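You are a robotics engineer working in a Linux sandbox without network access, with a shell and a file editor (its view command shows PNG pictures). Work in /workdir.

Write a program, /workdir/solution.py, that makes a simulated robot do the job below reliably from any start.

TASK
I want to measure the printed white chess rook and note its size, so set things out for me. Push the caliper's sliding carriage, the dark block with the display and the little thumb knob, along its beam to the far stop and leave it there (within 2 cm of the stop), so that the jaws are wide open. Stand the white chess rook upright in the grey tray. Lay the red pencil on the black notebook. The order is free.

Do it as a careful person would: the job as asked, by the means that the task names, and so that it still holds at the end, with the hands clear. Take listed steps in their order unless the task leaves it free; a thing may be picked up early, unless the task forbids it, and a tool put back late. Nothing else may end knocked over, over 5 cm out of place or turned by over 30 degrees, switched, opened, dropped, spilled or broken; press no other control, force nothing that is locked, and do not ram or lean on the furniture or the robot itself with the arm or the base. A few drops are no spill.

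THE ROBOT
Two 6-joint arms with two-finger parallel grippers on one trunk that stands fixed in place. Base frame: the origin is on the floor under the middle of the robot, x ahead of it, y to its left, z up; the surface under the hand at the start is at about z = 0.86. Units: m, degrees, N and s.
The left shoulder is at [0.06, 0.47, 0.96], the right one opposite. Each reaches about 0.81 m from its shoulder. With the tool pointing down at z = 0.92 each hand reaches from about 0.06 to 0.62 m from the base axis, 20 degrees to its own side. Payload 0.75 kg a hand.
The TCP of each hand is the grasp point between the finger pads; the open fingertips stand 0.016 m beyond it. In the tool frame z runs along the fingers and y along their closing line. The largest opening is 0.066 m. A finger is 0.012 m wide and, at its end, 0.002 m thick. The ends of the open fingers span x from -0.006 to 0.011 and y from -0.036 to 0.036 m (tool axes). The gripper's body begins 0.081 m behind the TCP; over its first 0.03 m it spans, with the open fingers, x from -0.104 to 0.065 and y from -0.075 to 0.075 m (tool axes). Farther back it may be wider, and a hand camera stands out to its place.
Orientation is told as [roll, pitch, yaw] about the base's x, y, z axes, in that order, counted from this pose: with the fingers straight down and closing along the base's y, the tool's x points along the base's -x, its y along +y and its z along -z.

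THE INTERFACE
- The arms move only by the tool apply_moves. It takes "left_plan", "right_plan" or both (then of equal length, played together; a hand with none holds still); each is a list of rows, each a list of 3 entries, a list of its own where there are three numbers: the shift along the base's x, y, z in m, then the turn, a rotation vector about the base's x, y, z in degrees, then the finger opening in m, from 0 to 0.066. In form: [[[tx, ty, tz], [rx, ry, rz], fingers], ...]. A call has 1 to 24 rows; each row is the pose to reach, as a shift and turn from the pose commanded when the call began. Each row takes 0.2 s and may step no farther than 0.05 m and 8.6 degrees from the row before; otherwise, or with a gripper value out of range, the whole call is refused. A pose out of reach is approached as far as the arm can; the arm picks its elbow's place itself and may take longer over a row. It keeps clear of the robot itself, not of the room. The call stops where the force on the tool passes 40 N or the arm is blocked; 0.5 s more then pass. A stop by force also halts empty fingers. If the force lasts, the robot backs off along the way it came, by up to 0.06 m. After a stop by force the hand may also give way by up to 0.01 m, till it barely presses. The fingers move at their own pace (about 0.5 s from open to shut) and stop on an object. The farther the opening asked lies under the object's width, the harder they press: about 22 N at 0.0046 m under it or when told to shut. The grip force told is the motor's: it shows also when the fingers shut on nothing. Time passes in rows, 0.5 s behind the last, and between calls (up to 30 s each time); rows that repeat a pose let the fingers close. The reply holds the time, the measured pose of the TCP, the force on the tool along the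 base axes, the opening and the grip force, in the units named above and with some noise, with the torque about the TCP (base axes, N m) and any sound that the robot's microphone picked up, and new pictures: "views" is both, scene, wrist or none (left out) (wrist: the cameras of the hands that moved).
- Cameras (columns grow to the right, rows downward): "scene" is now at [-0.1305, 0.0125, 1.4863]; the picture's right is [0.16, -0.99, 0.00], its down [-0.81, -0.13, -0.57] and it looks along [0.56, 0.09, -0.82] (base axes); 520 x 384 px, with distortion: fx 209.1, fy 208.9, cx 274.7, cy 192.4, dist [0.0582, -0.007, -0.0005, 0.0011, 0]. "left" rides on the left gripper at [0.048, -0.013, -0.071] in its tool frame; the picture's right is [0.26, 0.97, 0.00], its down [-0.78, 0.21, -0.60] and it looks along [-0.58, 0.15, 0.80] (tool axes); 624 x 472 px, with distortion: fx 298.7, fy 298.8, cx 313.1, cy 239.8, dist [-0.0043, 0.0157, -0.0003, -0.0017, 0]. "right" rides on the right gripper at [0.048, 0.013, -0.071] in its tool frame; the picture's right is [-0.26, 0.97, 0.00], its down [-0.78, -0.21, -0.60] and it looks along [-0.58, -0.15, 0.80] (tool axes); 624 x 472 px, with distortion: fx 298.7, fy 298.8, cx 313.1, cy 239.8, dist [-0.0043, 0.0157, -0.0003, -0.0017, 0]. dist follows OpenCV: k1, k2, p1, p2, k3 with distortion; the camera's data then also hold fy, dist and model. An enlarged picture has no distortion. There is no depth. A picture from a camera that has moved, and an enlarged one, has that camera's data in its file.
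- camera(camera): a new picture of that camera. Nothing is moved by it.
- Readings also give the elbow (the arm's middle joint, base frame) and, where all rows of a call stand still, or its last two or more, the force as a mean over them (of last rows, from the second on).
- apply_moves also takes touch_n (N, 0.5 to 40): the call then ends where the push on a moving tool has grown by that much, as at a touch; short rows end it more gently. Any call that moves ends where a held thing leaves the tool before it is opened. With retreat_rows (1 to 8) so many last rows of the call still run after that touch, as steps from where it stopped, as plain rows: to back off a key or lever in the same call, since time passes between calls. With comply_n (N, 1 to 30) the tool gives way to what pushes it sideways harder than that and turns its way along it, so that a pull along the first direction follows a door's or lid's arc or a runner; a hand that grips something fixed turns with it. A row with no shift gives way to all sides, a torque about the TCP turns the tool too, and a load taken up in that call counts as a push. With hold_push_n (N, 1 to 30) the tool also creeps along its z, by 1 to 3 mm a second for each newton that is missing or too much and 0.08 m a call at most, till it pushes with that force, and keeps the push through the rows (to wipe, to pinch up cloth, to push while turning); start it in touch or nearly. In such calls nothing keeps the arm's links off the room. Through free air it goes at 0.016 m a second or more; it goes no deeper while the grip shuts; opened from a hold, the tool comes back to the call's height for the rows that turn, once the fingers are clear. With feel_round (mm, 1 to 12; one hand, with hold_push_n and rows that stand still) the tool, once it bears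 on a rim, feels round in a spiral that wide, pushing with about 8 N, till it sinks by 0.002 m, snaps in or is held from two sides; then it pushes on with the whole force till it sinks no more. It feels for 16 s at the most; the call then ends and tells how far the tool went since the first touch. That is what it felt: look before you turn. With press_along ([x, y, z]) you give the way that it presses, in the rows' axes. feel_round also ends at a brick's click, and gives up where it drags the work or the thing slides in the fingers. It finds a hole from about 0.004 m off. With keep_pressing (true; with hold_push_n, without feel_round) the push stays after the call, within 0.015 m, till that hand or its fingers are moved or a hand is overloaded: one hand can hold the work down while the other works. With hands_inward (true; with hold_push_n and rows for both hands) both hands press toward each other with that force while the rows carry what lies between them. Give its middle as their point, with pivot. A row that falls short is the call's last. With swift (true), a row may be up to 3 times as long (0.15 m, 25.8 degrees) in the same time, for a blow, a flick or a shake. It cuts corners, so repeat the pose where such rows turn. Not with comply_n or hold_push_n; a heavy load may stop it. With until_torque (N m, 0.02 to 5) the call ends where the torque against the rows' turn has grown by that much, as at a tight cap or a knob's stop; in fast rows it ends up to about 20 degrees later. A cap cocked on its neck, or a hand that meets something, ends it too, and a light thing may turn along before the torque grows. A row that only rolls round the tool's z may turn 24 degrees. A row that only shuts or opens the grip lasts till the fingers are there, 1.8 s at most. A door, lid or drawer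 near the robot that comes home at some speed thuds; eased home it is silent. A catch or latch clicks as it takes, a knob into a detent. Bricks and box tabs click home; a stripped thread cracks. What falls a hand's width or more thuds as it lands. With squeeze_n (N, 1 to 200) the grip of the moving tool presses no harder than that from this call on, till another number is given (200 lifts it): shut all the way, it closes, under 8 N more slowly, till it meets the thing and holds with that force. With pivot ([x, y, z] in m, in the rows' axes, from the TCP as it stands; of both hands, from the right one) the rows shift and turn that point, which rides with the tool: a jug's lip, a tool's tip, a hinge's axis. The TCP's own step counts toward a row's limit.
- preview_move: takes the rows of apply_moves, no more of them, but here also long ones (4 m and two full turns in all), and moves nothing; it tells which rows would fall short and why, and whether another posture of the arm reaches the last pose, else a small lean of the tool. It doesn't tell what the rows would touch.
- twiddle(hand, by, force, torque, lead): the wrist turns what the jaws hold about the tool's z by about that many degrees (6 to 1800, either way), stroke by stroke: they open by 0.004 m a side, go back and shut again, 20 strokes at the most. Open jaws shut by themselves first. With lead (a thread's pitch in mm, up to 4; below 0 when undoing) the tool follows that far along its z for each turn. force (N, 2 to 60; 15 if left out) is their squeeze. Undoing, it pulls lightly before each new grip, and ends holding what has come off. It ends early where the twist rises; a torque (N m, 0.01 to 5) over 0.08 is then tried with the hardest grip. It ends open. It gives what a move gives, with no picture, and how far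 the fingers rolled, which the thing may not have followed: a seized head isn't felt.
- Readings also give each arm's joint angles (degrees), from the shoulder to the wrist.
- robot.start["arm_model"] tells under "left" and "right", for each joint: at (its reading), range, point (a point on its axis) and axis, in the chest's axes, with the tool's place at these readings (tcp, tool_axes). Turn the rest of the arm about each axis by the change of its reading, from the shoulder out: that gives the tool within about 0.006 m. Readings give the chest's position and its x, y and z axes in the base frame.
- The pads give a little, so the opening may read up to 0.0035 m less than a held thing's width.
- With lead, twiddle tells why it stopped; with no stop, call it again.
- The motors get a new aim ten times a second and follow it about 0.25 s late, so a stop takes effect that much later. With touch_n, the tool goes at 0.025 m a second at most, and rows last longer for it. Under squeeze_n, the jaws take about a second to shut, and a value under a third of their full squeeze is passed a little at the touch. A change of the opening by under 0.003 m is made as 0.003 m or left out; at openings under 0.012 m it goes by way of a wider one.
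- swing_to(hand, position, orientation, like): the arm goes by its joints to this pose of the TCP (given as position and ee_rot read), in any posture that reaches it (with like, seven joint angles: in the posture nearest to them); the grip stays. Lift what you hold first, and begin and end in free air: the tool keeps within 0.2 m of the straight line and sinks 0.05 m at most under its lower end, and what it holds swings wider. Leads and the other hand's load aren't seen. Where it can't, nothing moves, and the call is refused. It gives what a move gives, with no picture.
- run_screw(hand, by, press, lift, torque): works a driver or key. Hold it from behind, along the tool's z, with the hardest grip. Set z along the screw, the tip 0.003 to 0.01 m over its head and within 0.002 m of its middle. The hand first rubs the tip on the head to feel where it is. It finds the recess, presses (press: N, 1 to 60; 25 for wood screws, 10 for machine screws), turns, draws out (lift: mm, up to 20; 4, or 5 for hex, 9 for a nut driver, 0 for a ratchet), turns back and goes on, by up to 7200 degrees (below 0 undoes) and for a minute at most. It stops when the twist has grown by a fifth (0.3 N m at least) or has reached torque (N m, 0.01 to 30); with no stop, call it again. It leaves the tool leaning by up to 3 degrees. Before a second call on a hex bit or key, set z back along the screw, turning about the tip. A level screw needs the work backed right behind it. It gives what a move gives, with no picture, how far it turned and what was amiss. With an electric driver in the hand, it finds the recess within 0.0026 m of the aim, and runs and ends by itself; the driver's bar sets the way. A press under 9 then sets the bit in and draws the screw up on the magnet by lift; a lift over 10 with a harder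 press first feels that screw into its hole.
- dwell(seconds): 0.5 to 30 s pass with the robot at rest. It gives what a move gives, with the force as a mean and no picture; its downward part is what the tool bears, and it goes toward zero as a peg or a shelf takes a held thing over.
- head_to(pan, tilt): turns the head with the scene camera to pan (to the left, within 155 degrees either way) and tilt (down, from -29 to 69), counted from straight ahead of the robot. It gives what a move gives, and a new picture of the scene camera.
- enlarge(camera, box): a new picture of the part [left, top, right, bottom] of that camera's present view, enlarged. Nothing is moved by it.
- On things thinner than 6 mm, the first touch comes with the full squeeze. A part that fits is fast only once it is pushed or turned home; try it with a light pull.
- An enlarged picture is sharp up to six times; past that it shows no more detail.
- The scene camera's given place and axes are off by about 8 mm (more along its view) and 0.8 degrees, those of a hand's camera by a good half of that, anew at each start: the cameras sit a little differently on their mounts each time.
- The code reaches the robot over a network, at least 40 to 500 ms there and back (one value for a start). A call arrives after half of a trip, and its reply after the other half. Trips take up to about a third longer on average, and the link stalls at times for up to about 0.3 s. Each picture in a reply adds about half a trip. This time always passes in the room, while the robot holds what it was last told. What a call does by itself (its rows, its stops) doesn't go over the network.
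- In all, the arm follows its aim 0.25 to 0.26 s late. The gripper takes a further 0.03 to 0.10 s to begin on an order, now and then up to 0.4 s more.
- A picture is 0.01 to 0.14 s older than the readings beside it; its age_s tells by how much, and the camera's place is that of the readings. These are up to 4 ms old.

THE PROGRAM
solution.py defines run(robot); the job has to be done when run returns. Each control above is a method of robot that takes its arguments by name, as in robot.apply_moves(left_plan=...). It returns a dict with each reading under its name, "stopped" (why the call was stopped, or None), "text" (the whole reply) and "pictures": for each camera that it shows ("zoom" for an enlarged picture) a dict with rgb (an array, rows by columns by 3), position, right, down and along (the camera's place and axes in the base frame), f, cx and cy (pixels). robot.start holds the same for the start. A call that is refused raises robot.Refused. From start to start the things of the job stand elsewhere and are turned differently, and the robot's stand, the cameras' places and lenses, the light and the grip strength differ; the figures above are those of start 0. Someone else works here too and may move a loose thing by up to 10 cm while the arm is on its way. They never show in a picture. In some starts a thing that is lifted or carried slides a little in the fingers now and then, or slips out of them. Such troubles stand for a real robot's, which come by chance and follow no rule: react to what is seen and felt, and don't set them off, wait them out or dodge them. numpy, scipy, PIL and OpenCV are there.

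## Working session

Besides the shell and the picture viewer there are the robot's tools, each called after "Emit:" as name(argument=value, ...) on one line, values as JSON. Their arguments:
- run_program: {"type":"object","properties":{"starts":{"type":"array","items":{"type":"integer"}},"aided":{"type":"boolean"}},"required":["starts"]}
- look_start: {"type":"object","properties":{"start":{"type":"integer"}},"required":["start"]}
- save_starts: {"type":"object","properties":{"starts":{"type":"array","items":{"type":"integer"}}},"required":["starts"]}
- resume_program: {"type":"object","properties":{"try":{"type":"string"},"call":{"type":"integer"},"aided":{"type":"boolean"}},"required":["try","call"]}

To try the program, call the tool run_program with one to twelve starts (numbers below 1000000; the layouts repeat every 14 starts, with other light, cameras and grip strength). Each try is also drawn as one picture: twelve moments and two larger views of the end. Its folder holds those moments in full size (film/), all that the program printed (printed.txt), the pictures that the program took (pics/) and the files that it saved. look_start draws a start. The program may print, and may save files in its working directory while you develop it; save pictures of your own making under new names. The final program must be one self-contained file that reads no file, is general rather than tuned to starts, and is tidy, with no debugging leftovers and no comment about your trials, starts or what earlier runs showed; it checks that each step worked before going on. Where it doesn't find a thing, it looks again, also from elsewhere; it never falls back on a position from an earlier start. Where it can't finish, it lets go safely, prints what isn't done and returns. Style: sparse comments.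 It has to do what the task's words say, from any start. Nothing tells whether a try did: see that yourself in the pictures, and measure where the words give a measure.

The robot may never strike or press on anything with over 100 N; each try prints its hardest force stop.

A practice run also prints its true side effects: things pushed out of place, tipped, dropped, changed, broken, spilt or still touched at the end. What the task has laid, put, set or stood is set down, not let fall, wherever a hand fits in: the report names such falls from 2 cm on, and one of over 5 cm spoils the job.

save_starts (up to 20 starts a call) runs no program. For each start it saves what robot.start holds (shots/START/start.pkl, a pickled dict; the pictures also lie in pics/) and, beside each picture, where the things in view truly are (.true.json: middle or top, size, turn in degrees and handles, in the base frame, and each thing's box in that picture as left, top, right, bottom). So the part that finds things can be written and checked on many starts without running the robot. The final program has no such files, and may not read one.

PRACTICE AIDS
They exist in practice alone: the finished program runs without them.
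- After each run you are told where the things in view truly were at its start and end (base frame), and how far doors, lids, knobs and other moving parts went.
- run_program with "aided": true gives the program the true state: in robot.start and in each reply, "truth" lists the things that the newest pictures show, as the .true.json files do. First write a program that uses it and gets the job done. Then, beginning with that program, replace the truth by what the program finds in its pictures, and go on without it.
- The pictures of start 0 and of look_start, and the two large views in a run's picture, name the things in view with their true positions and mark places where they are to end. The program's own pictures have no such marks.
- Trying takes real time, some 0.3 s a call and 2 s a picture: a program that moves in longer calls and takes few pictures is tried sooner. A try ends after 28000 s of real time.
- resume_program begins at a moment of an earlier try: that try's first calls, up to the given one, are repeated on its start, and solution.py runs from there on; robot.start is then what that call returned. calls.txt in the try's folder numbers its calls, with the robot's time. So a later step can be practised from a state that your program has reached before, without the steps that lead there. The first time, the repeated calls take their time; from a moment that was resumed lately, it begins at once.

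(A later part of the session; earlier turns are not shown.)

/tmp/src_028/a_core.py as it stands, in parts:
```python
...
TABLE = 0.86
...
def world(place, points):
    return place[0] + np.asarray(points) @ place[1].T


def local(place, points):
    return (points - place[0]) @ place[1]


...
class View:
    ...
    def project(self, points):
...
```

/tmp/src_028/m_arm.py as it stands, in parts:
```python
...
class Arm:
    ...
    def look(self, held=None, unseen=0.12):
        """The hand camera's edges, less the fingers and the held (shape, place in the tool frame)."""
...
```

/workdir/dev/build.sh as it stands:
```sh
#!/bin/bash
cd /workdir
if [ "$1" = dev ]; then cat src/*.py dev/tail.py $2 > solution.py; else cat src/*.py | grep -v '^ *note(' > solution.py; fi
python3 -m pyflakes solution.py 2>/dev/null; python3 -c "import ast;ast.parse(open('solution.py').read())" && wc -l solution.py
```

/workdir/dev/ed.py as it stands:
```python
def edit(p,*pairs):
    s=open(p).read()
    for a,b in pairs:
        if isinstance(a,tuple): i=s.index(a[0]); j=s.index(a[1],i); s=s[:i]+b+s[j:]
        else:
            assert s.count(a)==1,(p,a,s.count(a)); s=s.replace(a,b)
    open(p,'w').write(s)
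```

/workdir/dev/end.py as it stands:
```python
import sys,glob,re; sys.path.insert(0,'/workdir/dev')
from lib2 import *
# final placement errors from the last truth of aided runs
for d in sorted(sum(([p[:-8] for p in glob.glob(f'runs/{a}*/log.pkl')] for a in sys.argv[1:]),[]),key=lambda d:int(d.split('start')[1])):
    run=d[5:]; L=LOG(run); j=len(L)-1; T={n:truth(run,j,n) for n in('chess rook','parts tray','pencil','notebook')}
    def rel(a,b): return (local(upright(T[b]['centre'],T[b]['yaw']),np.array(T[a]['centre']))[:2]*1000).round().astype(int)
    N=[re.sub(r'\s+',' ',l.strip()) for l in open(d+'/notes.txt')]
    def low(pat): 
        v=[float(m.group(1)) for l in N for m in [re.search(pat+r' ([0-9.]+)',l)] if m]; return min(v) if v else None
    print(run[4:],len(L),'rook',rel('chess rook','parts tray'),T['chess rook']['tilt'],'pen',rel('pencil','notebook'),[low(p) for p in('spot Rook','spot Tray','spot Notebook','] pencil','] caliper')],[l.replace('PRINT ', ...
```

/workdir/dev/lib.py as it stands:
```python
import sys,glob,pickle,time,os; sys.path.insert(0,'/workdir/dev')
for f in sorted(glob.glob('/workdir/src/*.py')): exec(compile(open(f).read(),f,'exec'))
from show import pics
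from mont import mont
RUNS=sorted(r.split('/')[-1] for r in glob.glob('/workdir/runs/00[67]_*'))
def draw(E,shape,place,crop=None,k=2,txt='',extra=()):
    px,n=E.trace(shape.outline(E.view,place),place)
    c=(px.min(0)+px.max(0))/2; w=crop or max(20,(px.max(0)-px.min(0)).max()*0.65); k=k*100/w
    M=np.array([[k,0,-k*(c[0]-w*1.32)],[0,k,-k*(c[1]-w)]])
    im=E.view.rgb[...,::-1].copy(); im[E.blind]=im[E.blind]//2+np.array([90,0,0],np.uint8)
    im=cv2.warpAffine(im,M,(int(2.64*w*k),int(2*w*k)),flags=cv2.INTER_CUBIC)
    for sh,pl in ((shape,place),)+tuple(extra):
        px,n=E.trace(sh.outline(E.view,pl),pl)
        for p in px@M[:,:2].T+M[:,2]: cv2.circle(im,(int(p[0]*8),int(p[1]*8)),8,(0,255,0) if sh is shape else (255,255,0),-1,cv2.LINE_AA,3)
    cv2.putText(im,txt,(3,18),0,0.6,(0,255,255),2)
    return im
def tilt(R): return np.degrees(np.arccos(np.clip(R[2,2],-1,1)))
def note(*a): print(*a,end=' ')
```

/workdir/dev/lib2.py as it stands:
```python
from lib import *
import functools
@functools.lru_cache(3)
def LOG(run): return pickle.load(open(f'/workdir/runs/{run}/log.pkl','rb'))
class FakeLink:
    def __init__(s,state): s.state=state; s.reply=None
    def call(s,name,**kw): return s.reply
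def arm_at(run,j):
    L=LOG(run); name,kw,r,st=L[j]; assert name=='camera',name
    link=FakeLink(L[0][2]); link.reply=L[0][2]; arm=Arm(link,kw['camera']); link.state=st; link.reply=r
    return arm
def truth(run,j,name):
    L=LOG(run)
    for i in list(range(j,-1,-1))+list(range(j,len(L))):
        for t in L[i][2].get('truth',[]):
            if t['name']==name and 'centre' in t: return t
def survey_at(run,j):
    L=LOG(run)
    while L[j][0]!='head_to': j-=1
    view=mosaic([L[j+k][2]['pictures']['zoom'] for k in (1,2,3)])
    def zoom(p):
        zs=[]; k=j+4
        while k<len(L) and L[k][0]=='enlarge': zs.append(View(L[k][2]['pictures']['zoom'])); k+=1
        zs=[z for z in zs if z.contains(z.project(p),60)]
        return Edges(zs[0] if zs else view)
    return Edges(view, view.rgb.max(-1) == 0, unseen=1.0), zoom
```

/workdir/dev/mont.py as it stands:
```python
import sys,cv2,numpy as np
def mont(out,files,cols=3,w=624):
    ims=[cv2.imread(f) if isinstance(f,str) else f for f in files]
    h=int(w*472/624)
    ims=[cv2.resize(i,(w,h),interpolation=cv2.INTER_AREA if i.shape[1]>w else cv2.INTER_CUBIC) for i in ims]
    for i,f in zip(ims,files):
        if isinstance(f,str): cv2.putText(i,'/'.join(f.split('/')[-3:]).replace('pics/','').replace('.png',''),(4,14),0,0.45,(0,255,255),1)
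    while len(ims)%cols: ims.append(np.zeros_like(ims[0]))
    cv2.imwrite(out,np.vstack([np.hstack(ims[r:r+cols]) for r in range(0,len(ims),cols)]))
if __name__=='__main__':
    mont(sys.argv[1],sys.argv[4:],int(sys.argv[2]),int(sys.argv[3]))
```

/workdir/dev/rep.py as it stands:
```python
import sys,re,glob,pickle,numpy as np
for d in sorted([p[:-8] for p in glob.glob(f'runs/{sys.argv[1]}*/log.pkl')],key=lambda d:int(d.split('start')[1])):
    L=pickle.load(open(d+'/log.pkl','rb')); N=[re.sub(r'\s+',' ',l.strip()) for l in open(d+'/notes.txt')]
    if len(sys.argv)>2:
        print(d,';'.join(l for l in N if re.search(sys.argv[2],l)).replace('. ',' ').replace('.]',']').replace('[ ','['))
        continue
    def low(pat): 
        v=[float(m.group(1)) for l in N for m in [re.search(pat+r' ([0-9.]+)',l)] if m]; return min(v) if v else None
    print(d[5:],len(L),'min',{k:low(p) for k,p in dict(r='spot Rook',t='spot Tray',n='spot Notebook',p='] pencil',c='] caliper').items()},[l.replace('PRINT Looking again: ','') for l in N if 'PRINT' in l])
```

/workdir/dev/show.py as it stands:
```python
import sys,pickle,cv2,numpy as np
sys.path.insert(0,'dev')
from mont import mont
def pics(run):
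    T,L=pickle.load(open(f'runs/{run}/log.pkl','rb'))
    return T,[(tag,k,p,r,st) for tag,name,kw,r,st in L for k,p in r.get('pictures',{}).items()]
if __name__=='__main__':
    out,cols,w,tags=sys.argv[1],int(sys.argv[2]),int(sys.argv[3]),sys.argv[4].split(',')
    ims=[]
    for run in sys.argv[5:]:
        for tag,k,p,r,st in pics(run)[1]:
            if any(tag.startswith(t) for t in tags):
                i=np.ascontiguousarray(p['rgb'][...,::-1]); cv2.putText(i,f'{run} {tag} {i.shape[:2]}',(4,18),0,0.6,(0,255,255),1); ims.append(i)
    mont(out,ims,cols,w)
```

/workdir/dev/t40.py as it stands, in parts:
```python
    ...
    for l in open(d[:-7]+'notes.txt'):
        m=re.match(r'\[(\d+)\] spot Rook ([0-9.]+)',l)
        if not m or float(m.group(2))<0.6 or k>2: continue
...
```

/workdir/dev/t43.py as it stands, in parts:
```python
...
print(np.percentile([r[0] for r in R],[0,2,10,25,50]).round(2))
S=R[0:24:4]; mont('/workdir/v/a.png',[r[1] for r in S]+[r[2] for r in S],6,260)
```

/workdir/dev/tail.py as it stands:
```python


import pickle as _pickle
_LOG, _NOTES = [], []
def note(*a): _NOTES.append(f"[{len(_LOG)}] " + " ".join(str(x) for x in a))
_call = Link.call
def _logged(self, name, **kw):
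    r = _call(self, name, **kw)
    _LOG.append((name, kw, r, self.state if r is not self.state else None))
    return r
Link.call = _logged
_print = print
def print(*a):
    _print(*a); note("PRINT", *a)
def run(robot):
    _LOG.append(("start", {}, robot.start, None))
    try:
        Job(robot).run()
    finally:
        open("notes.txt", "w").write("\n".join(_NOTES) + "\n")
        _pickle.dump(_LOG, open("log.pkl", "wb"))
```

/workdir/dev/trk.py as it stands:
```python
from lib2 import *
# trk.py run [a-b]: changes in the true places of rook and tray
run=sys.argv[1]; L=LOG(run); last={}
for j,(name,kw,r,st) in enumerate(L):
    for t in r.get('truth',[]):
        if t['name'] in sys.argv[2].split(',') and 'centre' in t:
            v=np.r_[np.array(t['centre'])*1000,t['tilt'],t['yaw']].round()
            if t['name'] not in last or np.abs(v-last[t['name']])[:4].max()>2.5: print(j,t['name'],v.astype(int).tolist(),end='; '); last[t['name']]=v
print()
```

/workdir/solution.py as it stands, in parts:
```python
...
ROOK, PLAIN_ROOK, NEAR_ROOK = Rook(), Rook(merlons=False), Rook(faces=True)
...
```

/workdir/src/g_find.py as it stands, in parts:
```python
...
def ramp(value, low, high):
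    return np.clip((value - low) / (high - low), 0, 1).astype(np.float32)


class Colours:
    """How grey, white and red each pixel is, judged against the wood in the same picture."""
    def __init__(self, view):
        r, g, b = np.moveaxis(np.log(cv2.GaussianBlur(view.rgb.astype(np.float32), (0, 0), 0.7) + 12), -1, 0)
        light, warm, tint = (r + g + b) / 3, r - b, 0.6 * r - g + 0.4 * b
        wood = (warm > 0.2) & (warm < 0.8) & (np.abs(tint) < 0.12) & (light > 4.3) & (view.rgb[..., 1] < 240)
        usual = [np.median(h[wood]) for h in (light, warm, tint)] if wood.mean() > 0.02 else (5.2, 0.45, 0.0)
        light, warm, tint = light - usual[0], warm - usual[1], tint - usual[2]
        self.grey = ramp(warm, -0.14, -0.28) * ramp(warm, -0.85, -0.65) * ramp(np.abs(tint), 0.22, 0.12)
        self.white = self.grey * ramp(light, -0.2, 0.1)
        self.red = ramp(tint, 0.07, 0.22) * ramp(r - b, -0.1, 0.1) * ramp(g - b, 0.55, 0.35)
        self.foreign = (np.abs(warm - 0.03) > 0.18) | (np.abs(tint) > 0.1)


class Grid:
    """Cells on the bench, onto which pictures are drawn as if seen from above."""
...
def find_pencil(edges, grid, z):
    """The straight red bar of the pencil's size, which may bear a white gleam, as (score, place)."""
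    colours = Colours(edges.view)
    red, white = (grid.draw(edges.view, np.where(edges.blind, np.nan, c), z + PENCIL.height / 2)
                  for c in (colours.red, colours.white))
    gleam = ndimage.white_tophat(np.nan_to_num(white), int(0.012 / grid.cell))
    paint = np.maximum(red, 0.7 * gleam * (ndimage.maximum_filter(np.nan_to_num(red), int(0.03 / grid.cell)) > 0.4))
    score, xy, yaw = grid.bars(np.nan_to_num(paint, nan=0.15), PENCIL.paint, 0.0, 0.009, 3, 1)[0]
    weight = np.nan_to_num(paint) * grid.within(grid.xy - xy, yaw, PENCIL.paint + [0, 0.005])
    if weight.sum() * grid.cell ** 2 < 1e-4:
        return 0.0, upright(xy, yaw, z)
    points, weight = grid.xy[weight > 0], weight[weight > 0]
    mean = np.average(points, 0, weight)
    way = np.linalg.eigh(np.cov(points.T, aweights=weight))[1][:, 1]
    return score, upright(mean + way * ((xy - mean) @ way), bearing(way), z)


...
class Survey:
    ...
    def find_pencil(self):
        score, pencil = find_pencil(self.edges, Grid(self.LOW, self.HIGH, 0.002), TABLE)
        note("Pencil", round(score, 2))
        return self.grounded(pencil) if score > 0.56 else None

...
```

Emit:
run_program(starts=[1002,1003,1006,1009,1011,1016], aided=true)

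```text
start 1002: the program ran to its end; ended at 312 s after 149 calls; force stops 0; side effects: none; picture: runs/034_start1002/film.png
truly, at the start (base frame, m): caliper slider middle [0.323, -0.309, 0.868], slid to 0.0 (shut 0.0, open 0.12); chess rook middle [0.457, -0.238, 0.884], turned 104.0 degrees; parts tray top [0.594, 0.004, 0.864], turned -44.0 degrees; pencil middle [0.439, 0.011, 0.864], turned 113.0 degrees; notebook middle [0.34, 0.382, 0.866], turned -135.0 degrees; caliper middle [0.34, -0.245, 0.862], turned 90.0 degrees; corner bracket middle [0.515, -0.23, 0.88], turned 106.0 degrees; chess pawn middle [0.565, -0.185, 0.882], turned -55.0 degrees; tinned lamp board middle [0.565, -0.3, 0.866], turned -86.0 degrees; bearing drawer middle [0.394, -0.155, 0.715], slid to 0.0 (shut 0.0, open 0.336); parts tray middle [0.594, 0.004, 0.874], turned -44.0 degrees; soldering iron middle [0.591, 0.15, 0.899], turned -90.0 degrees; pasted sensor board middle [0.565, -0.4, 0.866], turned -96.0 degrees; kit cup middle [0.545, 0.32, 0.888], turned 90.0 degrees; soldering iron rest middle [0.625, 0.15, 0.883], turned -90.0 degrees; soldering station heat dial middle [0.722, -0.106, 0.913], turned to 0.0 degrees (shut 0.0, open 120.0)
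truly, at the end (base frame, m): caliper slider middle [0.326, -0.185, 0.868], slid to 0.12 (shut 0.0, open 0.12); chess rook middle [0.604, 0.003, 0.888], turned 173.0 degrees; parts tray top [0.594, 0.004, 0.864], turned -44.0 degrees; pencil middle [0.337, 0.389, 0.877], turned -19.0 degrees; notebook middle [0.341, 0.384, 0.866], turned -135.0 degrees; mug middle [0.35, -0.732, 0.907], turned 90.0 degrees; screw cup middle [0.545, 0.53, 0.89], turned 90.0 degrees
truly, parts that move: caliper slider slides from 0 (shut) to 120 (open) mm: 0 at the start, 0 to 120 on the way, 120 at the end; bearing drawer slides from 0 (shut) to 336 (open) mm: 0 at the start, 0 to 0 on the way, 0 at the end; soldering station heat dial turns from 0 (shut) to 120 (open) degrees: 0 at the start, 0 to 0 on the way, 0 at the end; reflow plate power switch turns from 0 (shut) to 44 (open) degrees: -0 at the start, -0 to -0 on the way, -0 at the end; pulley drawer slides from 0 (shut) to 336 (open) mm: 0 at the start, 0 to 0 on the way, 0 at the end; soldering station power switch turns from 0 (shut) to 44 (open) degrees: -0 at the start, -0 to -0 on the way, -0 at the end; hand tool drawer slides from 0 (shut) to 336 (open) mm: 0 at the start, 0 to 0 on the way, 0 at the end; fume extractor power switch turns from 0 (shut) to 44 (open) degrees: -0 at the start, -0 to -0 on the way, -0 at the end
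Looking again: the hand's camera doesn't find the pencil.
All done.

start 1003: the program ran to its end; ended at 239 s after 125 calls; force stops 0; side effects: none; picture: runs/034_start1003/film.png
truly, at the start (base frame, m): caliper slider middle [0.323, -0.209, 0.868], slid to 0.0 (shut 0.0, open 0.12); chess rook middle [0.48, -0.058, 0.884], turned 166.0 degrees; parts tray top [0.565, 0.121, 0.864], turned 86.0 degrees; pencil middle [0.301, 0.112, 0.864], turned 74.0 degrees; notebook middle [0.319, 0.328, 0.866], turned 105.0 degrees; caliper middle [0.34, -0.145, 0.862], turned 90.0 degrees; parts tray middle [0.565, 0.121, 0.874], turned 86.0 degrees; corner bracket middle [0.515, -0.13, 0.88], turned 106.0 degrees; soldering iron middle [0.591, 0.25, 0.899], turned -90.0 degrees; kit cup middle [0.545, 0.42, 0.888], turned 90.0 degrees; soldering iron rest middle [0.625, 0.25, 0.883], turned -90.0 degrees; chess pawn middle [0.565, -0.085, 0.882], turned -55.0 degrees; bearing drawer middle [0.394, -0.055, 0.715], slid to 0.0 (shut 0.0, open 0.336); tinned lamp board middle [0.565, -0.2, 0.866], turned -86.0 degrees; nut cup middle [0.545, 0.53, 0.89], turned 90.0 degrees; hand tool drawer middle [0.394, 0.435, 0.715], slid to 0.0 (shut 0.0, open 0.336)
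truly, at the end (base frame, m): caliper slider middle [0.324, -0.084, 0.868], slid to 0.12 (shut 0.0, open 0.12); chess rook middle [0.561, 0.121, 0.888], turned 172.0 degrees; parts tray top [0.565, 0.121, 0.864], turned 85.0 degrees; pencil middle [0.311, 0.324, 0.877], turned 169.0 degrees; notebook middle [0.319, 0.326, 0.866], turned 105.0 degrees; mug middle [0.35, -0.632, 0.907], turned 90.0 degrees; screw cup middle [0.545, 0.63, 0.89], turned 90.0 degrees
truly, parts that move: caliper slider slides from 0 (shut) to 120 (open) mm: 0 at the start, 0 to 120 on the way, 120 at the end; bearing drawer slides from 0 (shut) to 336 (open) mm: 0 at the start, 0 to 0 on the way, 0 at the end; hand tool drawer slides from 0 (shut) to 336 (open) mm: 0 at the start, 0 to 0 on the way, 0 at the end; reflow plate power switch turns from 0 (shut) to 44 (open) degrees: -0 at the start, -0 to -0 on the way, -0 at the end; pulley drawer slides from 0 (shut) to 336 (open) mm: 0 at the start, 0 to 0 on the way, 0 at the end; soldering station heat dial turns from 0 (shut) to 120 (open) degrees: 0 at the start, 0 to 0 on the way, 0 at the end; soldering station power switch turns from 0 (shut) to 44 (open) degrees: -0 at the start, -0 to -0 on the way, -0 at the end
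All done.

start 1006: the program ran to its end; ended at 502 s after 225 calls; force stops 0; side effects: none; picture: runs/034_start1006/film.png
truly, at the start (base frame, m): caliper slider middle [0.323, -0.209, 0.868], slid to 0.0 (shut 0.0, open 0.12); chess rook middle [0.403, -0.036, 0.884], turned 162.0 degrees; parts tray top [0.561, 0.02, 0.864], turned -1.0 degrees; pencil middle [0.301, 0.158, 0.864], turned 20.0 degrees; notebook middle [0.274, 0.361, 0.866], turned 166.0 degrees; caliper middle [0.34, -0.145, 0.862], turned 90.0 degrees; corner bracket middle [0.515, -0.13, 0.88], turned 106.0 degrees; chess pawn middle [0.565, -0.085, 0.882], turned -55.0 degrees; soldering iron middle [0.591, 0.25, 0.899], turned -90.0 degrees; tinned lamp board middle [0.565, -0.2, 0.866], turned -86.0 degrees; soldering iron rest middle [0.625, 0.25, 0.883], turned -90.0 degrees; kit cup middle [0.545, 0.42, 0.888], turned 90.0 degrees; parts tray middle [0.561, 0.02, 0.874], turned -1.0 degrees; pasted sensor board middle [0.565, -0.3, 0.866], turned -96.0 degrees; bearing drawer middle [0.394, -0.055, 0.715], slid to 0.0 (shut 0.0, open 0.336); orange case lid middle [0.565, -0.4, 0.871], turned -96.0 degrees
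truly, at the end (base frame, m): caliper slider middle [0.324, -0.085, 0.868], slid to 0.12 (shut 0.0, open 0.12); chess rook middle [0.566, 0.023, 0.888], turned 155.0 degrees; parts tray top [0.561, 0.02, 0.864], turned -1.0 degrees; pencil middle [0.275, 0.357, 0.877], turned 101.0 degrees; notebook middle [0.274, 0.361, 0.866], turned 165.0 degrees; mug middle [0.35, -0.632, 0.907], turned 90.0 degrees; screw cup middle [0.545, 0.63, 0.89], turned 90.0 degrees; nut cup middle [0.545, 0.53, 0.89], turned 90.0 degrees
truly, parts that move: caliper slider slides from 0 (shut) to 120 (open) mm: 0 at the start, 0 to 120 on the way, 120 at the end; bearing drawer slides from 0 (shut) to 336 (open) mm: 0 at the start, 0 to 0 on the way, 0 at the end; reflow plate power switch turns from 0 (shut) to 44 (open) degrees: -0 at the start, -0 to -0 on the way, -0 at the end; soldering station heat dial turns from 0 (shut) to 120 (open) degrees: 0 at the start, 0 to 0 on the way, 0 at the end; pulley drawer slides from 0 (shut) to 336 (open) mm: 0 at the start, 0 to 0 on the way, 0 at the end; soldering station power switch turns from 0 (shut) to 44 (open) degrees: -0 at the start, -0 to -0 on the way, -0 at the end; hand tool drawer slides from 0 (shut) to 336 (open) mm: 0 at the start, 0 to 0 on the way, 0 at the end
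Looking again: the pencil is no longer where it was.
Looking again: the pencil is no longer where it was.
Looking again: the pencil is no longer where it was.
Looking again: the pencil is no longer where it was.
Looking again: the pencil is no longer where it was.
Looking again: the pencil is no longer where it was.
All done.

start 1009: the program ran to its end; ended at 372 s after 170 calls; force stops 0; side effects: none; picture: runs/034_start1009/film.png
truly, at the start (base frame, m): caliper slider middle [0.323, -0.209, 0.868], slid to 0.0 (shut 0.0, open 0.12); chess rook middle [0.545, -0.023, 0.884], turned 47.0 degrees; parts tray top [0.49, 0.173, 0.864], turned 1.0 degrees; pencil middle [0.34, 0.063, 0.864], turned -68.0 degrees; notebook middle [0.341, 0.45, 0.866], turned -140.0 degrees; caliper middle [0.34, -0.145, 0.862], turned 90.0 degrees; parts tray middle [0.49, 0.173, 0.874], turned 1.0 degrees; corner bracket middle [0.515, -0.13, 0.88], turned 106.0 degrees; chess pawn middle [0.565, -0.085, 0.882], turned -55.0 degrees; bearing drawer middle [0.394, -0.055, 0.715], slid to 0.0 (shut 0.0, open 0.336); tinned lamp board middle [0.565, -0.2, 0.866], turned -86.0 degrees; soldering iron middle [0.591, 0.25, 0.899], turned -90.0 degrees; soldering iron rest middle [0.625, 0.25, 0.883], turned -90.0 degrees; kit cup middle [0.545, 0.42, 0.888], turned 90.0 degrees; pasted sensor board middle [0.565, -0.3, 0.866], turned -96.0 degrees
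truly, at the end (base frame, m): caliper slider middle [0.324, -0.088, 0.868], slid to 0.12 (shut 0.0, open 0.12); chess rook middle [0.489, 0.174, 0.888], turned 49.0 degrees; parts tray top [0.49, 0.173, 0.864], turned 1.0 degrees; pencil middle [0.336, 0.455, 0.877], turned -25.0 degrees; notebook middle [0.341, 0.45, 0.866], turned -140.0 degrees; mug middle [0.35, -0.632, 0.907], turned 90.0 degrees; screw cup middle [0.545, 0.63, 0.89], turned 90.0 degrees; nut cup middle [0.545, 0.53, 0.89], turned 90.0 degrees
truly, parts that move: caliper slider slides from 0 (shut) to 120 (open) mm: 0 at the start, 0 to 120 on the way, 120 at the end; bearing drawer slides from 0 (shut) to 336 (open) mm: 0 at the start, 0 to 0 on the way, 0 at the end; reflow plate power switch turns from 0 (shut) to 44 (open) degrees: -0 at the start, -0 to -0 on the way, -0 at the end; pulley drawer slides from 0 (shut) to 336 (open) mm: 0 at the start, 0 to 0 on the way, 0 at the end; soldering station heat dial turns from 0 (shut) to 120 (open) degrees: 0 at the start, 0 to 0 on the way, 0 at the end; soldering station power switch turns from 0 (shut) to 44 (open) degrees: -0 at the start, -0 to -0 on the way, -0 at the end; hand tool drawer slides from 0 (shut) to 336 (open) mm: 0 at the start, 0 to 0 on the way, 0 at the end
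Looking again: the pencil is no longer where it was.
Looking again: the pencil is no longer where it was.
Looking again: the pencil is no longer where it was.
All done.

start 1011: the program ran to its end; ended at 297 s after 140 calls; force stops 0; side effects: none; picture: runs/034_start1011/film.png
truly, at the start (base frame, m): caliper slider middle [0.323, -0.209, 0.868], slid to 0.0 (shut 0.0, open 0.12); chess rook middle [0.441, 0.013, 0.884], turned -116.0 degrees; parts tray top [0.502, 0.135, 0.864], turned 109.0 degrees; pencil middle [0.248, 0.061, 0.864], turned -105.0 degrees; notebook middle [0.358, 0.422, 0.866], turned -4.0 degrees; caliper middle [0.34, -0.145, 0.862], turned 90.0 degrees; parts tray middle [0.502, 0.135, 0.874], turned 109.0 degrees; corner bracket middle [0.515, -0.13, 0.88], turned 106.0 degrees; chess pawn middle [0.565, -0.085, 0.882], turned -55.0 degrees; bearing drawer middle [0.394, -0.055, 0.715], slid to 0.0 (shut 0.0, open 0.336); tinned lamp board middle [0.565, -0.2, 0.866], turned -86.0 degrees; soldering iron middle [0.591, 0.25, 0.899], turned -90.0 degrees; soldering iron rest middle [0.625, 0.25, 0.883], turned -90.0 degrees; kit cup middle [0.545, 0.42, 0.888], turned 90.0 degrees; pasted sensor board middle [0.565, -0.3, 0.866], turned -96.0 degrees
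truly, at the end (base frame, m): caliper slider middle [0.324, -0.086, 0.868], slid to 0.12 (shut 0.0, open 0.12); chess rook middle [0.502, 0.132, 0.888], turned -102.0 degrees; parts tray top [0.502, 0.135, 0.864], turned 109.0 degrees; pencil middle [0.358, 0.434, 0.877], turned -69.0 degrees; notebook middle [0.358, 0.422, 0.866], turned -4.0 degrees; mug middle [0.35, -0.632, 0.907], turned 90.0 degrees
truly, parts that move: caliper slider slides from 0 (shut) to 120 (open) mm: 0 at the start, 0 to 120 on the way, 120 at the end; bearing drawer slides from 0 (shut) to 336 (open) mm: 0 at the start, 0 to 0 on the way, 0 at the end; reflow plate power switch turns from 0 (shut) to 44 (open) degrees: -0 at the start, -0 to -0 on the way, -0 at the end; pulley drawer slides from 0 (shut) to 336 (open) mm: 0 at the start, 0 to 0 on the way, 0 at the end; soldering station heat dial turns from 0 (shut) to 120 (open) degrees: 0 at the start, 0 to 0 on the way, 0 at the end; soldering station power switch turns from 0 (shut) to 44 (open) degrees: -0 at the start, -0 to -0 on the way, -0 at the end; hand tool drawer slides from 0 (shut) to 336 (open) mm: 0 at the start, 0 to 0 on the way, 0 at the end
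Looking again: the rook is no longer where it was.
All done.

start 1016: the program ran to its end; ended at 378 s after 161 calls; force stops 0; side effects: none; picture: runs/034_start1016/film.png
truly, at the start (base frame, m): caliper slider middle [0.323, -0.309, 0.868], slid to 0.0 (shut 0.0, open 0.12); chess rook middle [0.457, -0.238, 0.884], turned 104.0 degrees; parts tray top [0.594, 0.004, 0.864], turned -44.0 degrees; pencil middle [0.439, 0.011, 0.864], turned 113.0 degrees; notebook middle [0.34, 0.382, 0.866], turned -135.0 degrees; caliper middle [0.34, -0.245, 0.862], turned 90.0 degrees; corner bracket middle [0.515, -0.23, 0.88], turned 106.0 degrees; chess pawn middle [0.565, -0.185, 0.882], turned -55.0 degrees; tinned lamp board middle [0.565, -0.3, 0.866], turned -86.0 degrees; soldering iron middle [0.591, 0.15, 0.899], turned -90.0 degrees; pasted sensor board middle [0.565, -0.4, 0.866], turned -96.0 degrees; kit cup middle [0.545, 0.32, 0.888], turned 90.0 degrees; parts tray middle [0.594, 0.004, 0.874], turned -44.0 degrees; bearing drawer middle [0.394, -0.155, 0.715], slid to 0.0 (shut 0.0, open 0.336); soldering iron rest middle [0.625, 0.15, 0.883], turned -90.0 degrees; orange case lid middle [0.565, -0.5, 0.871], turned -96.0 degrees
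truly, at the end (base frame, m): caliper slider middle [0.326, -0.182, 0.868], slid to 0.12 (shut 0.0, open 0.12); chess rook middle [0.603, 0.007, 0.888], turned 164.0 degrees; parts tray top [0.594, 0.004, 0.864], turned -44.0 degrees; pencil middle [0.335, 0.389, 0.877], turned -20.0 degrees; notebook middle [0.34, 0.383, 0.866], turned -135.0 degrees; mug middle [0.35, -0.732, 0.907], turned 90.0 degrees; screw cup middle [0.545, 0.53, 0.89], turned 90.0 degrees
truly, parts that move: caliper slider slides from 0 (shut) to 120 (open) mm: 0 at the start, 0 to 120 on the way, 120 at the end; bearing drawer slides from 0 (shut) to 336 (open) mm: 0 at the start, 0 to 0 on the way, 0 at the end; reflow plate power switch turns from 0 (shut) to 44 (open) degrees: -0 at the start, -0 to -0 on the way, -0 at the end; soldering station heat dial turns from 0 (shut) to 120 (open) degrees: 0 at the start, 0 to 0 on the way, 0 at the end; soldering station power switch turns from 0 (shut) to 44 (open) degrees: -0 at the start, -0 to -0 on the way, -0 at the end; pulley drawer slides from 0 (shut) to 336 (open) mm: 0 at the start, 0 to 0 on the way, 0 at the end; hand tool drawer slides from 0 (shut) to 336 (open) mm: 0 at the start, 0 to 0 on the way, 0 at the end; fume extractor power switch turns from 0 (shut) to 44 (open) degrees: -0 at the start, -0 to -0 on the way, -0 at the end
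Looking again: the pencil is no longer where it was.
Looking again: the pencil is no longer where it was.
All done.
```

```bash
cd /workdir && python3 dev/rep.py 034 '\] pencil|spot Rook' | sed 's/\] pencil/]p/g; s/\] spot Rook/]R/g' | cut -c1-700; python3 dev/end.py 034 | cut -c1-110; python3 dev/trk.py 034_start1011 'chess rook' 2>/dev/null || (cd dev; python3 trk.py 034_start1011 'chess rook')
```

```text
runs/034_start1002 [58]R 0.68 [-25 -6 -3];[61]R 0.57 [-6 -2 0];[64]R 0.62 [4 -1 -1];[95]p 0.45 [-21 8 0];[97]p 0.57 [-20 10 0];[99]p 0.51 [-19 9 0];[110]p 0.71 [-18 4 0];[113]p 0.64 [6 -19 0];[116]p 0.58 [1 1 0]
runs/034_start1003 [55]R 0.58 [-1 14 -6];[59]R 0.6 [1 4 3];[61]R 0.61 [2 1 2];[92]p 0.63 [-12 2 0];[94]p 0.7 [7 -3 0];[98]p 0.72 [-1 -12 0]
runs/034_start1006 [57]R 0.55 [40 7 -2];[60]R 0.67 [-9 0 3];[62]R 0.73 [-2 0 -1];[92]p 0.63 [-5 13 0];[94]p 0.72 [-12 -7 0];[98]p 0.47 [5 1 0];[110]p 0.67 [-9 14 0];[112]p 0.53 [-6 -4 0];[124]p 0.54 [-11 8 0];[126]p 0.62 [-16 4 0];[128]p 0.68 [-18 -9 0];[132]p 0.48 [2 1 0];[143]p 0.62 [-5 13 0];[145]p 0.7 [-8 -1 0];[149]p 0.54 [6 0 0];[160]p 0.59 [-6 16 0];[162]p 0.52 [-5 -3 0];[174]p 0.65 [-6 10 0];[176]p 0.7 [-15 -9 0];[180]p 0.4 [-0 2 0];[191]p 0.62 [-6 16 0];[193]p 0.66 [-3 -7 0];[197]p 0.75 [-7 -6 0]
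runs/034_start1009 [52]R 0.42 [29 -0 -3];[54]R 0.51 [33 4 -1];[57]R 0.67 [-6 -4 0];[59]R 0.71 [1 -2 -1];[85]p 0.68 [28 1 0];[87]p 0.62 [-2 -2 0];[91]p 0.53 [1 -8 0];[102]p 0.68 [28 3 0];[104]p 0.58 [-2 -2 0];[108]p 0.53 [4 -14 0];[119]p 0.65 [25 1 0];[121]p 0.55 [-3 2 0];[132]p 0.69 [28 1 0];[134]p 0.71 [-0 -3 0];[140]p 0.69 [-0 -5 0]
runs/034_start1011 [57]R 0.53 [18 12 -3];[63]R 0.23 [19 -16 8];[74]p 0.69 [13 1 0];[76]p 0.69 [3 -3 0];[80]p 0.58 [-6 -15 0];[110]R 0.51 [21 12 0];[113]R 0.63 [-2 -1 3];[116]R 0.66 [1 -0 -0]
runs/034_start1016 [58]R 0.7 [-15 -5 0];[61]R 0.67 [-2 -6 -4];[63]R 0.73 [1 0 1];[96]p 0.58 [-8 10 0];[98]p 0.32 [-1 -1 0];[110]p 0.48 [-8 7 0];[112]p 0.69 [-5 7 0];[114]p 0.33 [-6 1 0];[125]p 0.79 [-2 4 0];[128]p 0.76 [-6 -7 0];[131]p 0.61 [1 1 0]
start1002 150 rook [8 6] 0 pen [-1 -6] [0.57, 0.7, 0.65, 0.45, 0.73] ["[99] the hand's camera doesn't find the
start1003 126 rook [0 4] 0 pen [0 8] [0.58, 0.61, 0.49, 0.63, 0.72] []
start1006 226 rook [5 3] 0 pen [-2  4] [0.55, 0.54, 0.51, 0.4, 0.75] ['[98] the pencil is no longer where it w
start1009 171 rook [-1  1] 0 pen [ 1 -7] [0.42, 0.6, 0.6, 0.53, 0.7] ['[91] the pencil is no longer where it w
start1011 141 rook [-3  1] 0 pen [-1 12] [0.23, 0.66, 0.6, 0.58, 0.73] ['[63] the rook is no longer where it w
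start1016 162 rook [4 8] 0 pen [-1 -8] [0.67, 0.67, 0.65, 0.32, 0.77] ['[98] the pencil is no longer where it 
0 chess rook [441, 13, 884, 0, -116]; 58 chess rook [501, -30, 884, 0, -115]; 116 chess rook [500, -30, 885, 3, -113]; 117 chess rook [499, -29, 924, 3, -113]; 118 chess rook [502, -31, 935, 3, -112]; 119 chess rook [501, -33, 947, 3, -113]; 120 chess rook [475, 163, 964, 3, -103]; 121 chess rook [476, 165, 955, 4, -102]; 122 chess rook [474, 163, 936, 3, -103]; 125 chess rook [500, 135, 923, 3, -102]; 126 chess rook [502, 134, 915, 3, -102]; 127 chess rook [505, 130, 902, 3, -103]; 128 chess rook [501, 132, 895, 3, -102]; 129 chess rook [502, 132, 889, 2, -102]; 
```

```bash
cd /workdir/dev && cat > t46.py <<'E'
from lib2 import *
import lib; lib.note=lambda *a:None
S=[('034_start1002',94),('034_start1006',97),('034_start1006',111),('034_start1006',179),('034_start1009',90),('034_start1016',97),('034_start1016',113)]
A=[];B=[]
for run,j in S:
    arm=arm_at(run,j); e=arm.look(); c=np.array(truth(run,j,'pencil')['centre']); s,p=find_pencil(e,Grid(c-0.12,c+0.12,0.0015),TABLE); C=Colours(e.view)
    u=e.view.project(p[0]).astype(int); x=np.clip(u[0]-70,0,480)
    a=e.view.rgb[:340,x:x+140,::-1].copy(); cv2.putText(a,f'{s:.2f}',(4,18),0,0.6,(255,0,0),2); A.append(a); B.append((np.dstack([C.white,0*C.red,C.red])*255).astype(np.uint8)[:340,x:x+140])
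    line=e.view.project(world(p,[(0.02*np.sign(local(p,e.view.origin)[0]),y,0.004) for y in np.linspace(-.008,.008,9)])).round().astype(int)
    print(round(s,2),[e.view.rgb[v,u].tolist() for u,v in line if 0<=v<472])
cv2.imwrite('/workdir/v/a.png',cv2.resize(np.vstack([np.hstack(A),np.hstack(B)]),None,fx=1.3,fy=1.3))
E
python3 t46.py
```

```text
0.45 [[254, 255, 226], [255, 255, 199], [254, 223, 151], [255, 155, 123], [255, 146, 134], [255, 120, 83], [255, 181, 117], [252, 233, 150], [252, 251, 173]]
0.47 [[254, 255, 205], [255, 255, 181], [241, 127, 85], [254, 111, 98], [255, 107, 101], [252, 144, 107], [255, 240, 169], [255, 252, 228], [254, 252, 249]]
0.53 [[253, 252, 224], [249, 255, 191], [253, 220, 150], [250, 103, 75], [254, 157, 147], [253, 177, 175], [254, 235, 181], [255, 255, 214], [254, 255, 227]]
0.39 [[255, 250, 214], [253, 253, 202]]
0.54 [[255, 255, 250], [255, 251, 232], [255, 185, 132], [255, 117, 101], [255, 117, 107], [252, 129, 88], [213, 159, 111], [247, 197, 132], [250, 249, 179]]
0.33 [[254, 251, 254], [254, 250, 254], [255, 255, 215], [255, 222, 207], [255, 142, 99], [245, 155, 108], [241, 197, 147], [255, 255, 183], [253, 253, 212]]
0.33 [[255, 250, 255], [255, 252, 253], [251, 254, 223], [252, 224, 210], [249, 156, 117], [240, 152, 109], [218, 183, 139], [254, 253, 191], [254, 255, 201]]
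```

View /workdir/v/a.png

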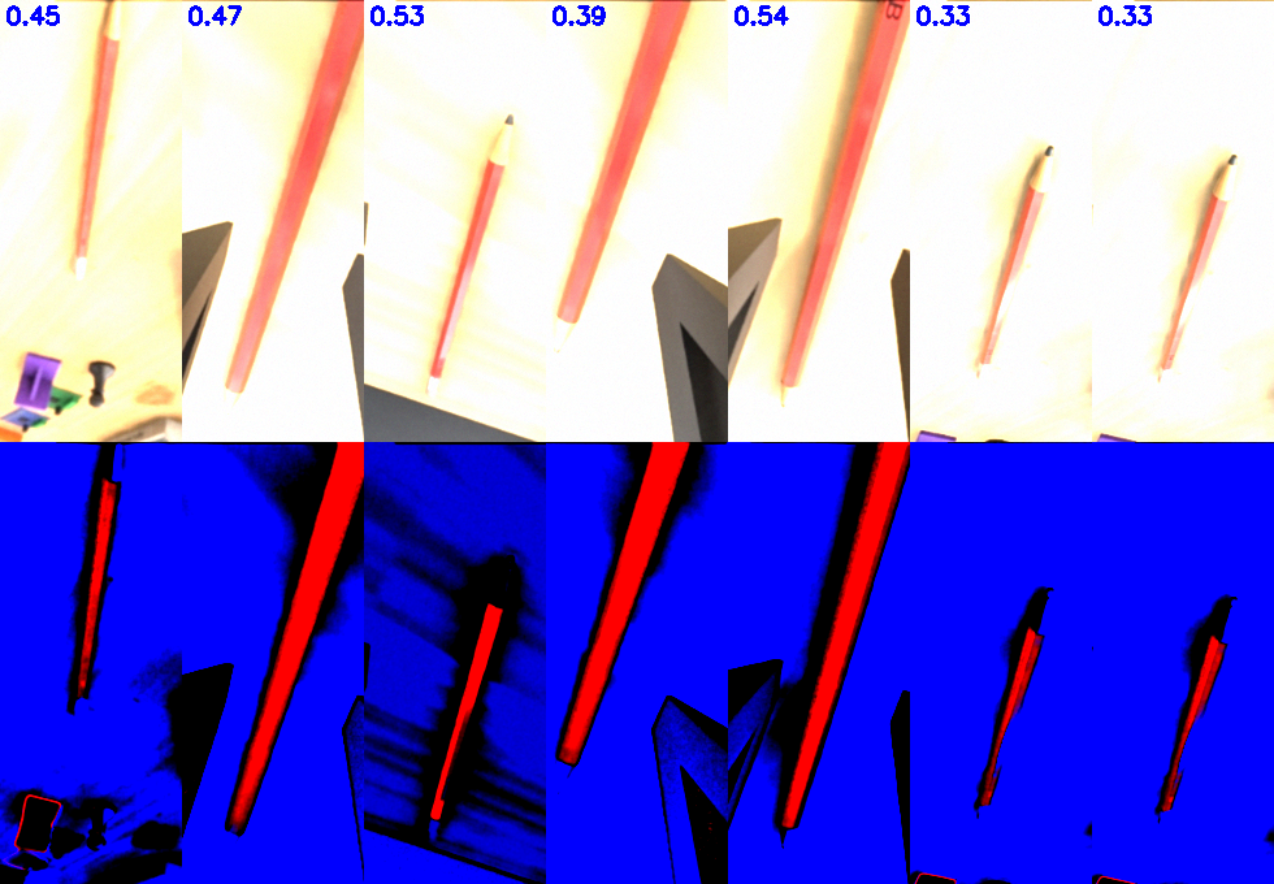

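```bash
cd /workdir && python3 - <<'E'
import sys; sys.path.insert(0,'dev')
from ed import edit
edit('src/g_find.py',("ndimage.white_tophat(np.nan_to_num(white), int","ndimage.white_tophat(np.nan_to_num(white, nan=1), int"))
E
cd dev; export OMP_NUM_THREADS=1 OPENBLAS_NUM_THREADS=1; python3 t46.py | cut -c1-4 | tr '\n' ' '; cd ..; python3 - <<'E'
import sys; sys.path.insert(0,'dev')
from ed import edit
edit('src/g_find.py',("""        self.red = ramp(tint, 0.07, 0.22) *""","""        clipped = ramp(r, np.log(257), np.log(265)) * ramp(r - g, 0.1, 0.2)  # redder than the picture can tell
        self.red = ramp(tint + 0.08 * clipped, 0.07, 0.22) *"""))
E
cd dev; python3 t46.py | cut -c1-4 | tr '\n' ' '; time python3 t42.py
```

```text
0.46 0.59 0.53 0.47 0.59 0.33 0.33 0.67 0.7  0.65 0.54 0.66 0.52 0.52 088 0.82 [0.437 0.142 0.86 ] 120 True
090 0.75 [0.434 0.139 0.86 ] 119 True
122 0.83 [0.429 0.143 0.86 ] 120 True
124 0.76 [0.423 0.139 0.86 ] 120 True
127 0.72 [0.417 0.154 0.86 ] 119 False
1 105 [0.66 0.7  0.75 0.84] [[3.9, 8.1, 10.9], [1.3, 3.3, 6.5]]
2.1 105 [0.13 0.4  0.57 0.73] [[3.6, 8.0, 11.5], [1.3, 3.4, 6.1]]
survey 74 [0.61 0.63 0.71 0.8 ] [13. 24. 42.]
real	2m17.827s
user	4m15.472s
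sys	0m9.224s
```

```bash
cd /workdir && dev/build.sh && python3 dev/lint.py; cp solution.py dev/final_035.py; rm -rf /tmp/src_035; cp -r src /tmp/src_035; diff dev/final_028.py solution.py
```

```text
1463 solution.py
unused local limbs ['eye']
unused import numpy
max len 120 False False
236c236
<     def __init__(self, merlons=True):
---
>     def __init__(self, merlons=True, faces=False):
238c238,242
<         top = rectangle(*self.merlon[:4], self.height, 0.003)
---
>         x0, x1, y0, y1, z0, z1 = self.merlon
>         top = rectangle(x0, x1, y0, y1, z1, 0.003)
>         if faces:  # the merlons' shaded sides show even in glare
>             posts = [stroke([(x, y, z0), (x, y, z1)], 0.003) for x in (x0, x1) for y in (y0, y1)]
>             top = np.vstack([top, stroke([(x1, y0, z0), (x0, y0, z0), (x0, y1, z0), (x1, y1, z0)], 0.003), *posts])
370c374,375
< ROOK, PLAIN_ROOK, TRAY, PENCIL, NOTEBOOK = Rook(), Rook(merlons=False), Tray(), Pencil(), Notebook()
---
> ROOK, PLAIN_ROOK, NEAR_ROOK = Rook(), Rook(merlons=False), Rook(faces=True)
> TRAY, PENCIL, NOTEBOOK = Tray(), Pencil(), Notebook()
384c389,392
<         self.level = cv2.GaussianBlur(self.colour[..., 0], (0, 0), 5) + 30
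---
>         headroom = cv2.GaussianBlur(255 - np.min([r, g, b], 0), (0, 0), 1.5)
>         self.level = np.minimum(cv2.GaussianBlur(self.colour[..., 0], (0, 0), 5) + 30,
>                                 2.5 * cv2.GaussianBlur(headroom, (0, 0), 3) + 70)
>         self.telling = np.interp(headroom, (2, 16), (0.2, 1)).astype(np.float32)  # low where it is burnt out
438c446,448
<         return float(hits @ weights[ok] / (weights @ np.where(ok, 1, self.unseen)))
---
>         u, v = np.round(pixels[ok]).astype(int).T
>         possible = np.maximum(self.telling[v, u], hits) @ weights[ok] + self.unseen * weights[~ok].sum()
>         return float(hits @ weights[ok] / possible)
472c482
<         found = []
---
>         telling, found = np.pad(self.telling, 1, constant_values=1), []
483c493,495
<             votes = maps[self.bins(normals)[:, None, None], v[:, :, None], u[:, None, :]].mean(0)
---
>             at = v[:, :, None], u[:, None, :]
>             hits = maps[(self.bins(normals)[:, None, None], *at)]
>             votes = hits.mean(0) / np.maximum(telling[at], hits).mean(0)
521c533
<         wood = (warm > 0.2) & (warm < 0.8) & (np.abs(tint) < 0.12) & (light > 4.3)
---
>         wood = (warm > 0.2) & (warm < 0.8) & (np.abs(tint) < 0.12) & (light > 4.3) & (view.rgb[..., 1] < 240)
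526c538,539
<         self.red = ramp(tint, 0.07, 0.22) * ramp(r - b, -0.1, 0.1) * ramp(g - b, 0.55, 0.35)
---
>         clipped = ramp(r, np.log(257), np.log(265)) * ramp(r - g, 0.1, 0.2)  # redder than the picture can tell
>         self.red = ramp(tint + 0.08 * clipped, 0.07, 0.22) * ramp(r - b, -0.1, 0.1) * ramp(g - b, 0.55, 0.35)
581c594,595
<     paint = np.maximum(red, 0.7 * white * (ndimage.maximum_filter(np.nan_to_num(red), int(0.03 / grid.cell)) > 0.4))
---
>     gleam = ndimage.white_tophat(np.nan_to_num(white, nan=1), int(0.012 / grid.cell))
>     paint = np.maximum(red, 0.7 * gleam * (ndimage.maximum_filter(np.nan_to_num(red), int(0.03 / grid.cell)) > 0.4))
1001,1002c1015,1016
<         repeats = sum(np.linalg.norm(old[:3] - pose[:3]) < 0.025 and np.abs(wrap(old - pose)[3:]).max() < 16
<                       for arm, old in self.tried if arm == side)
---
>         repeats = sum(0.9 if np.abs(wrap(old - pose)[3:]).max() < 16 else 0.3 for arm, old in self.tried
>                       if arm == side and np.linalg.norm(old[:3] - pose[:3]) < 0.025)
1006c1020
<         return effort + 0.7 * repeats + (max(0, lack.max()) / 0.018) ** 2
---
>         return effort + repeats + (max(0, lack.max()) / 0.018) ** 2
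1236c1250
<     def seek(arm, name, point, distance, like, find):
---
>     def seek(arm, name, point, distance, like, find, least=0.58):
1242c1256
<             if score > 0.58:
---
>             if score > least:
1315c1329
<         rook = self.reach_rook(arm, ROOK, bench.rook, lambda place: rook_grip(world(place, ROOK.head), *take[4:]),
---
>         rook = self.reach_rook(arm, NEAR_ROOK, bench.rook, lambda place: rook_grip(world(place, ROOK.head), *take[4:]),
1350c1364
<         turns = range(0, 72, 9) if shape is ROOK else range(-16, 17, 8)
---
>         turns, afar, close = (range(0, 72, 9), 0.5, 0.46) if stands(rook) else (range(-16, 17, 8), 0.58, 0.5)
1352c1366
<                          partial(arm.spot, shape, rook, turns=turns))
---
>                          partial(arm.spot, shape, rook, turns=turns), afar)
1359c1373
<             seen = self.confirm("rook", arm.spot(shape, seen, radius, range(-12, 13, 6)), 0.5)
---
>             seen = self.confirm("rook", arm.spot(shape, seen, radius, range(-12, 13, 6)), close)
```

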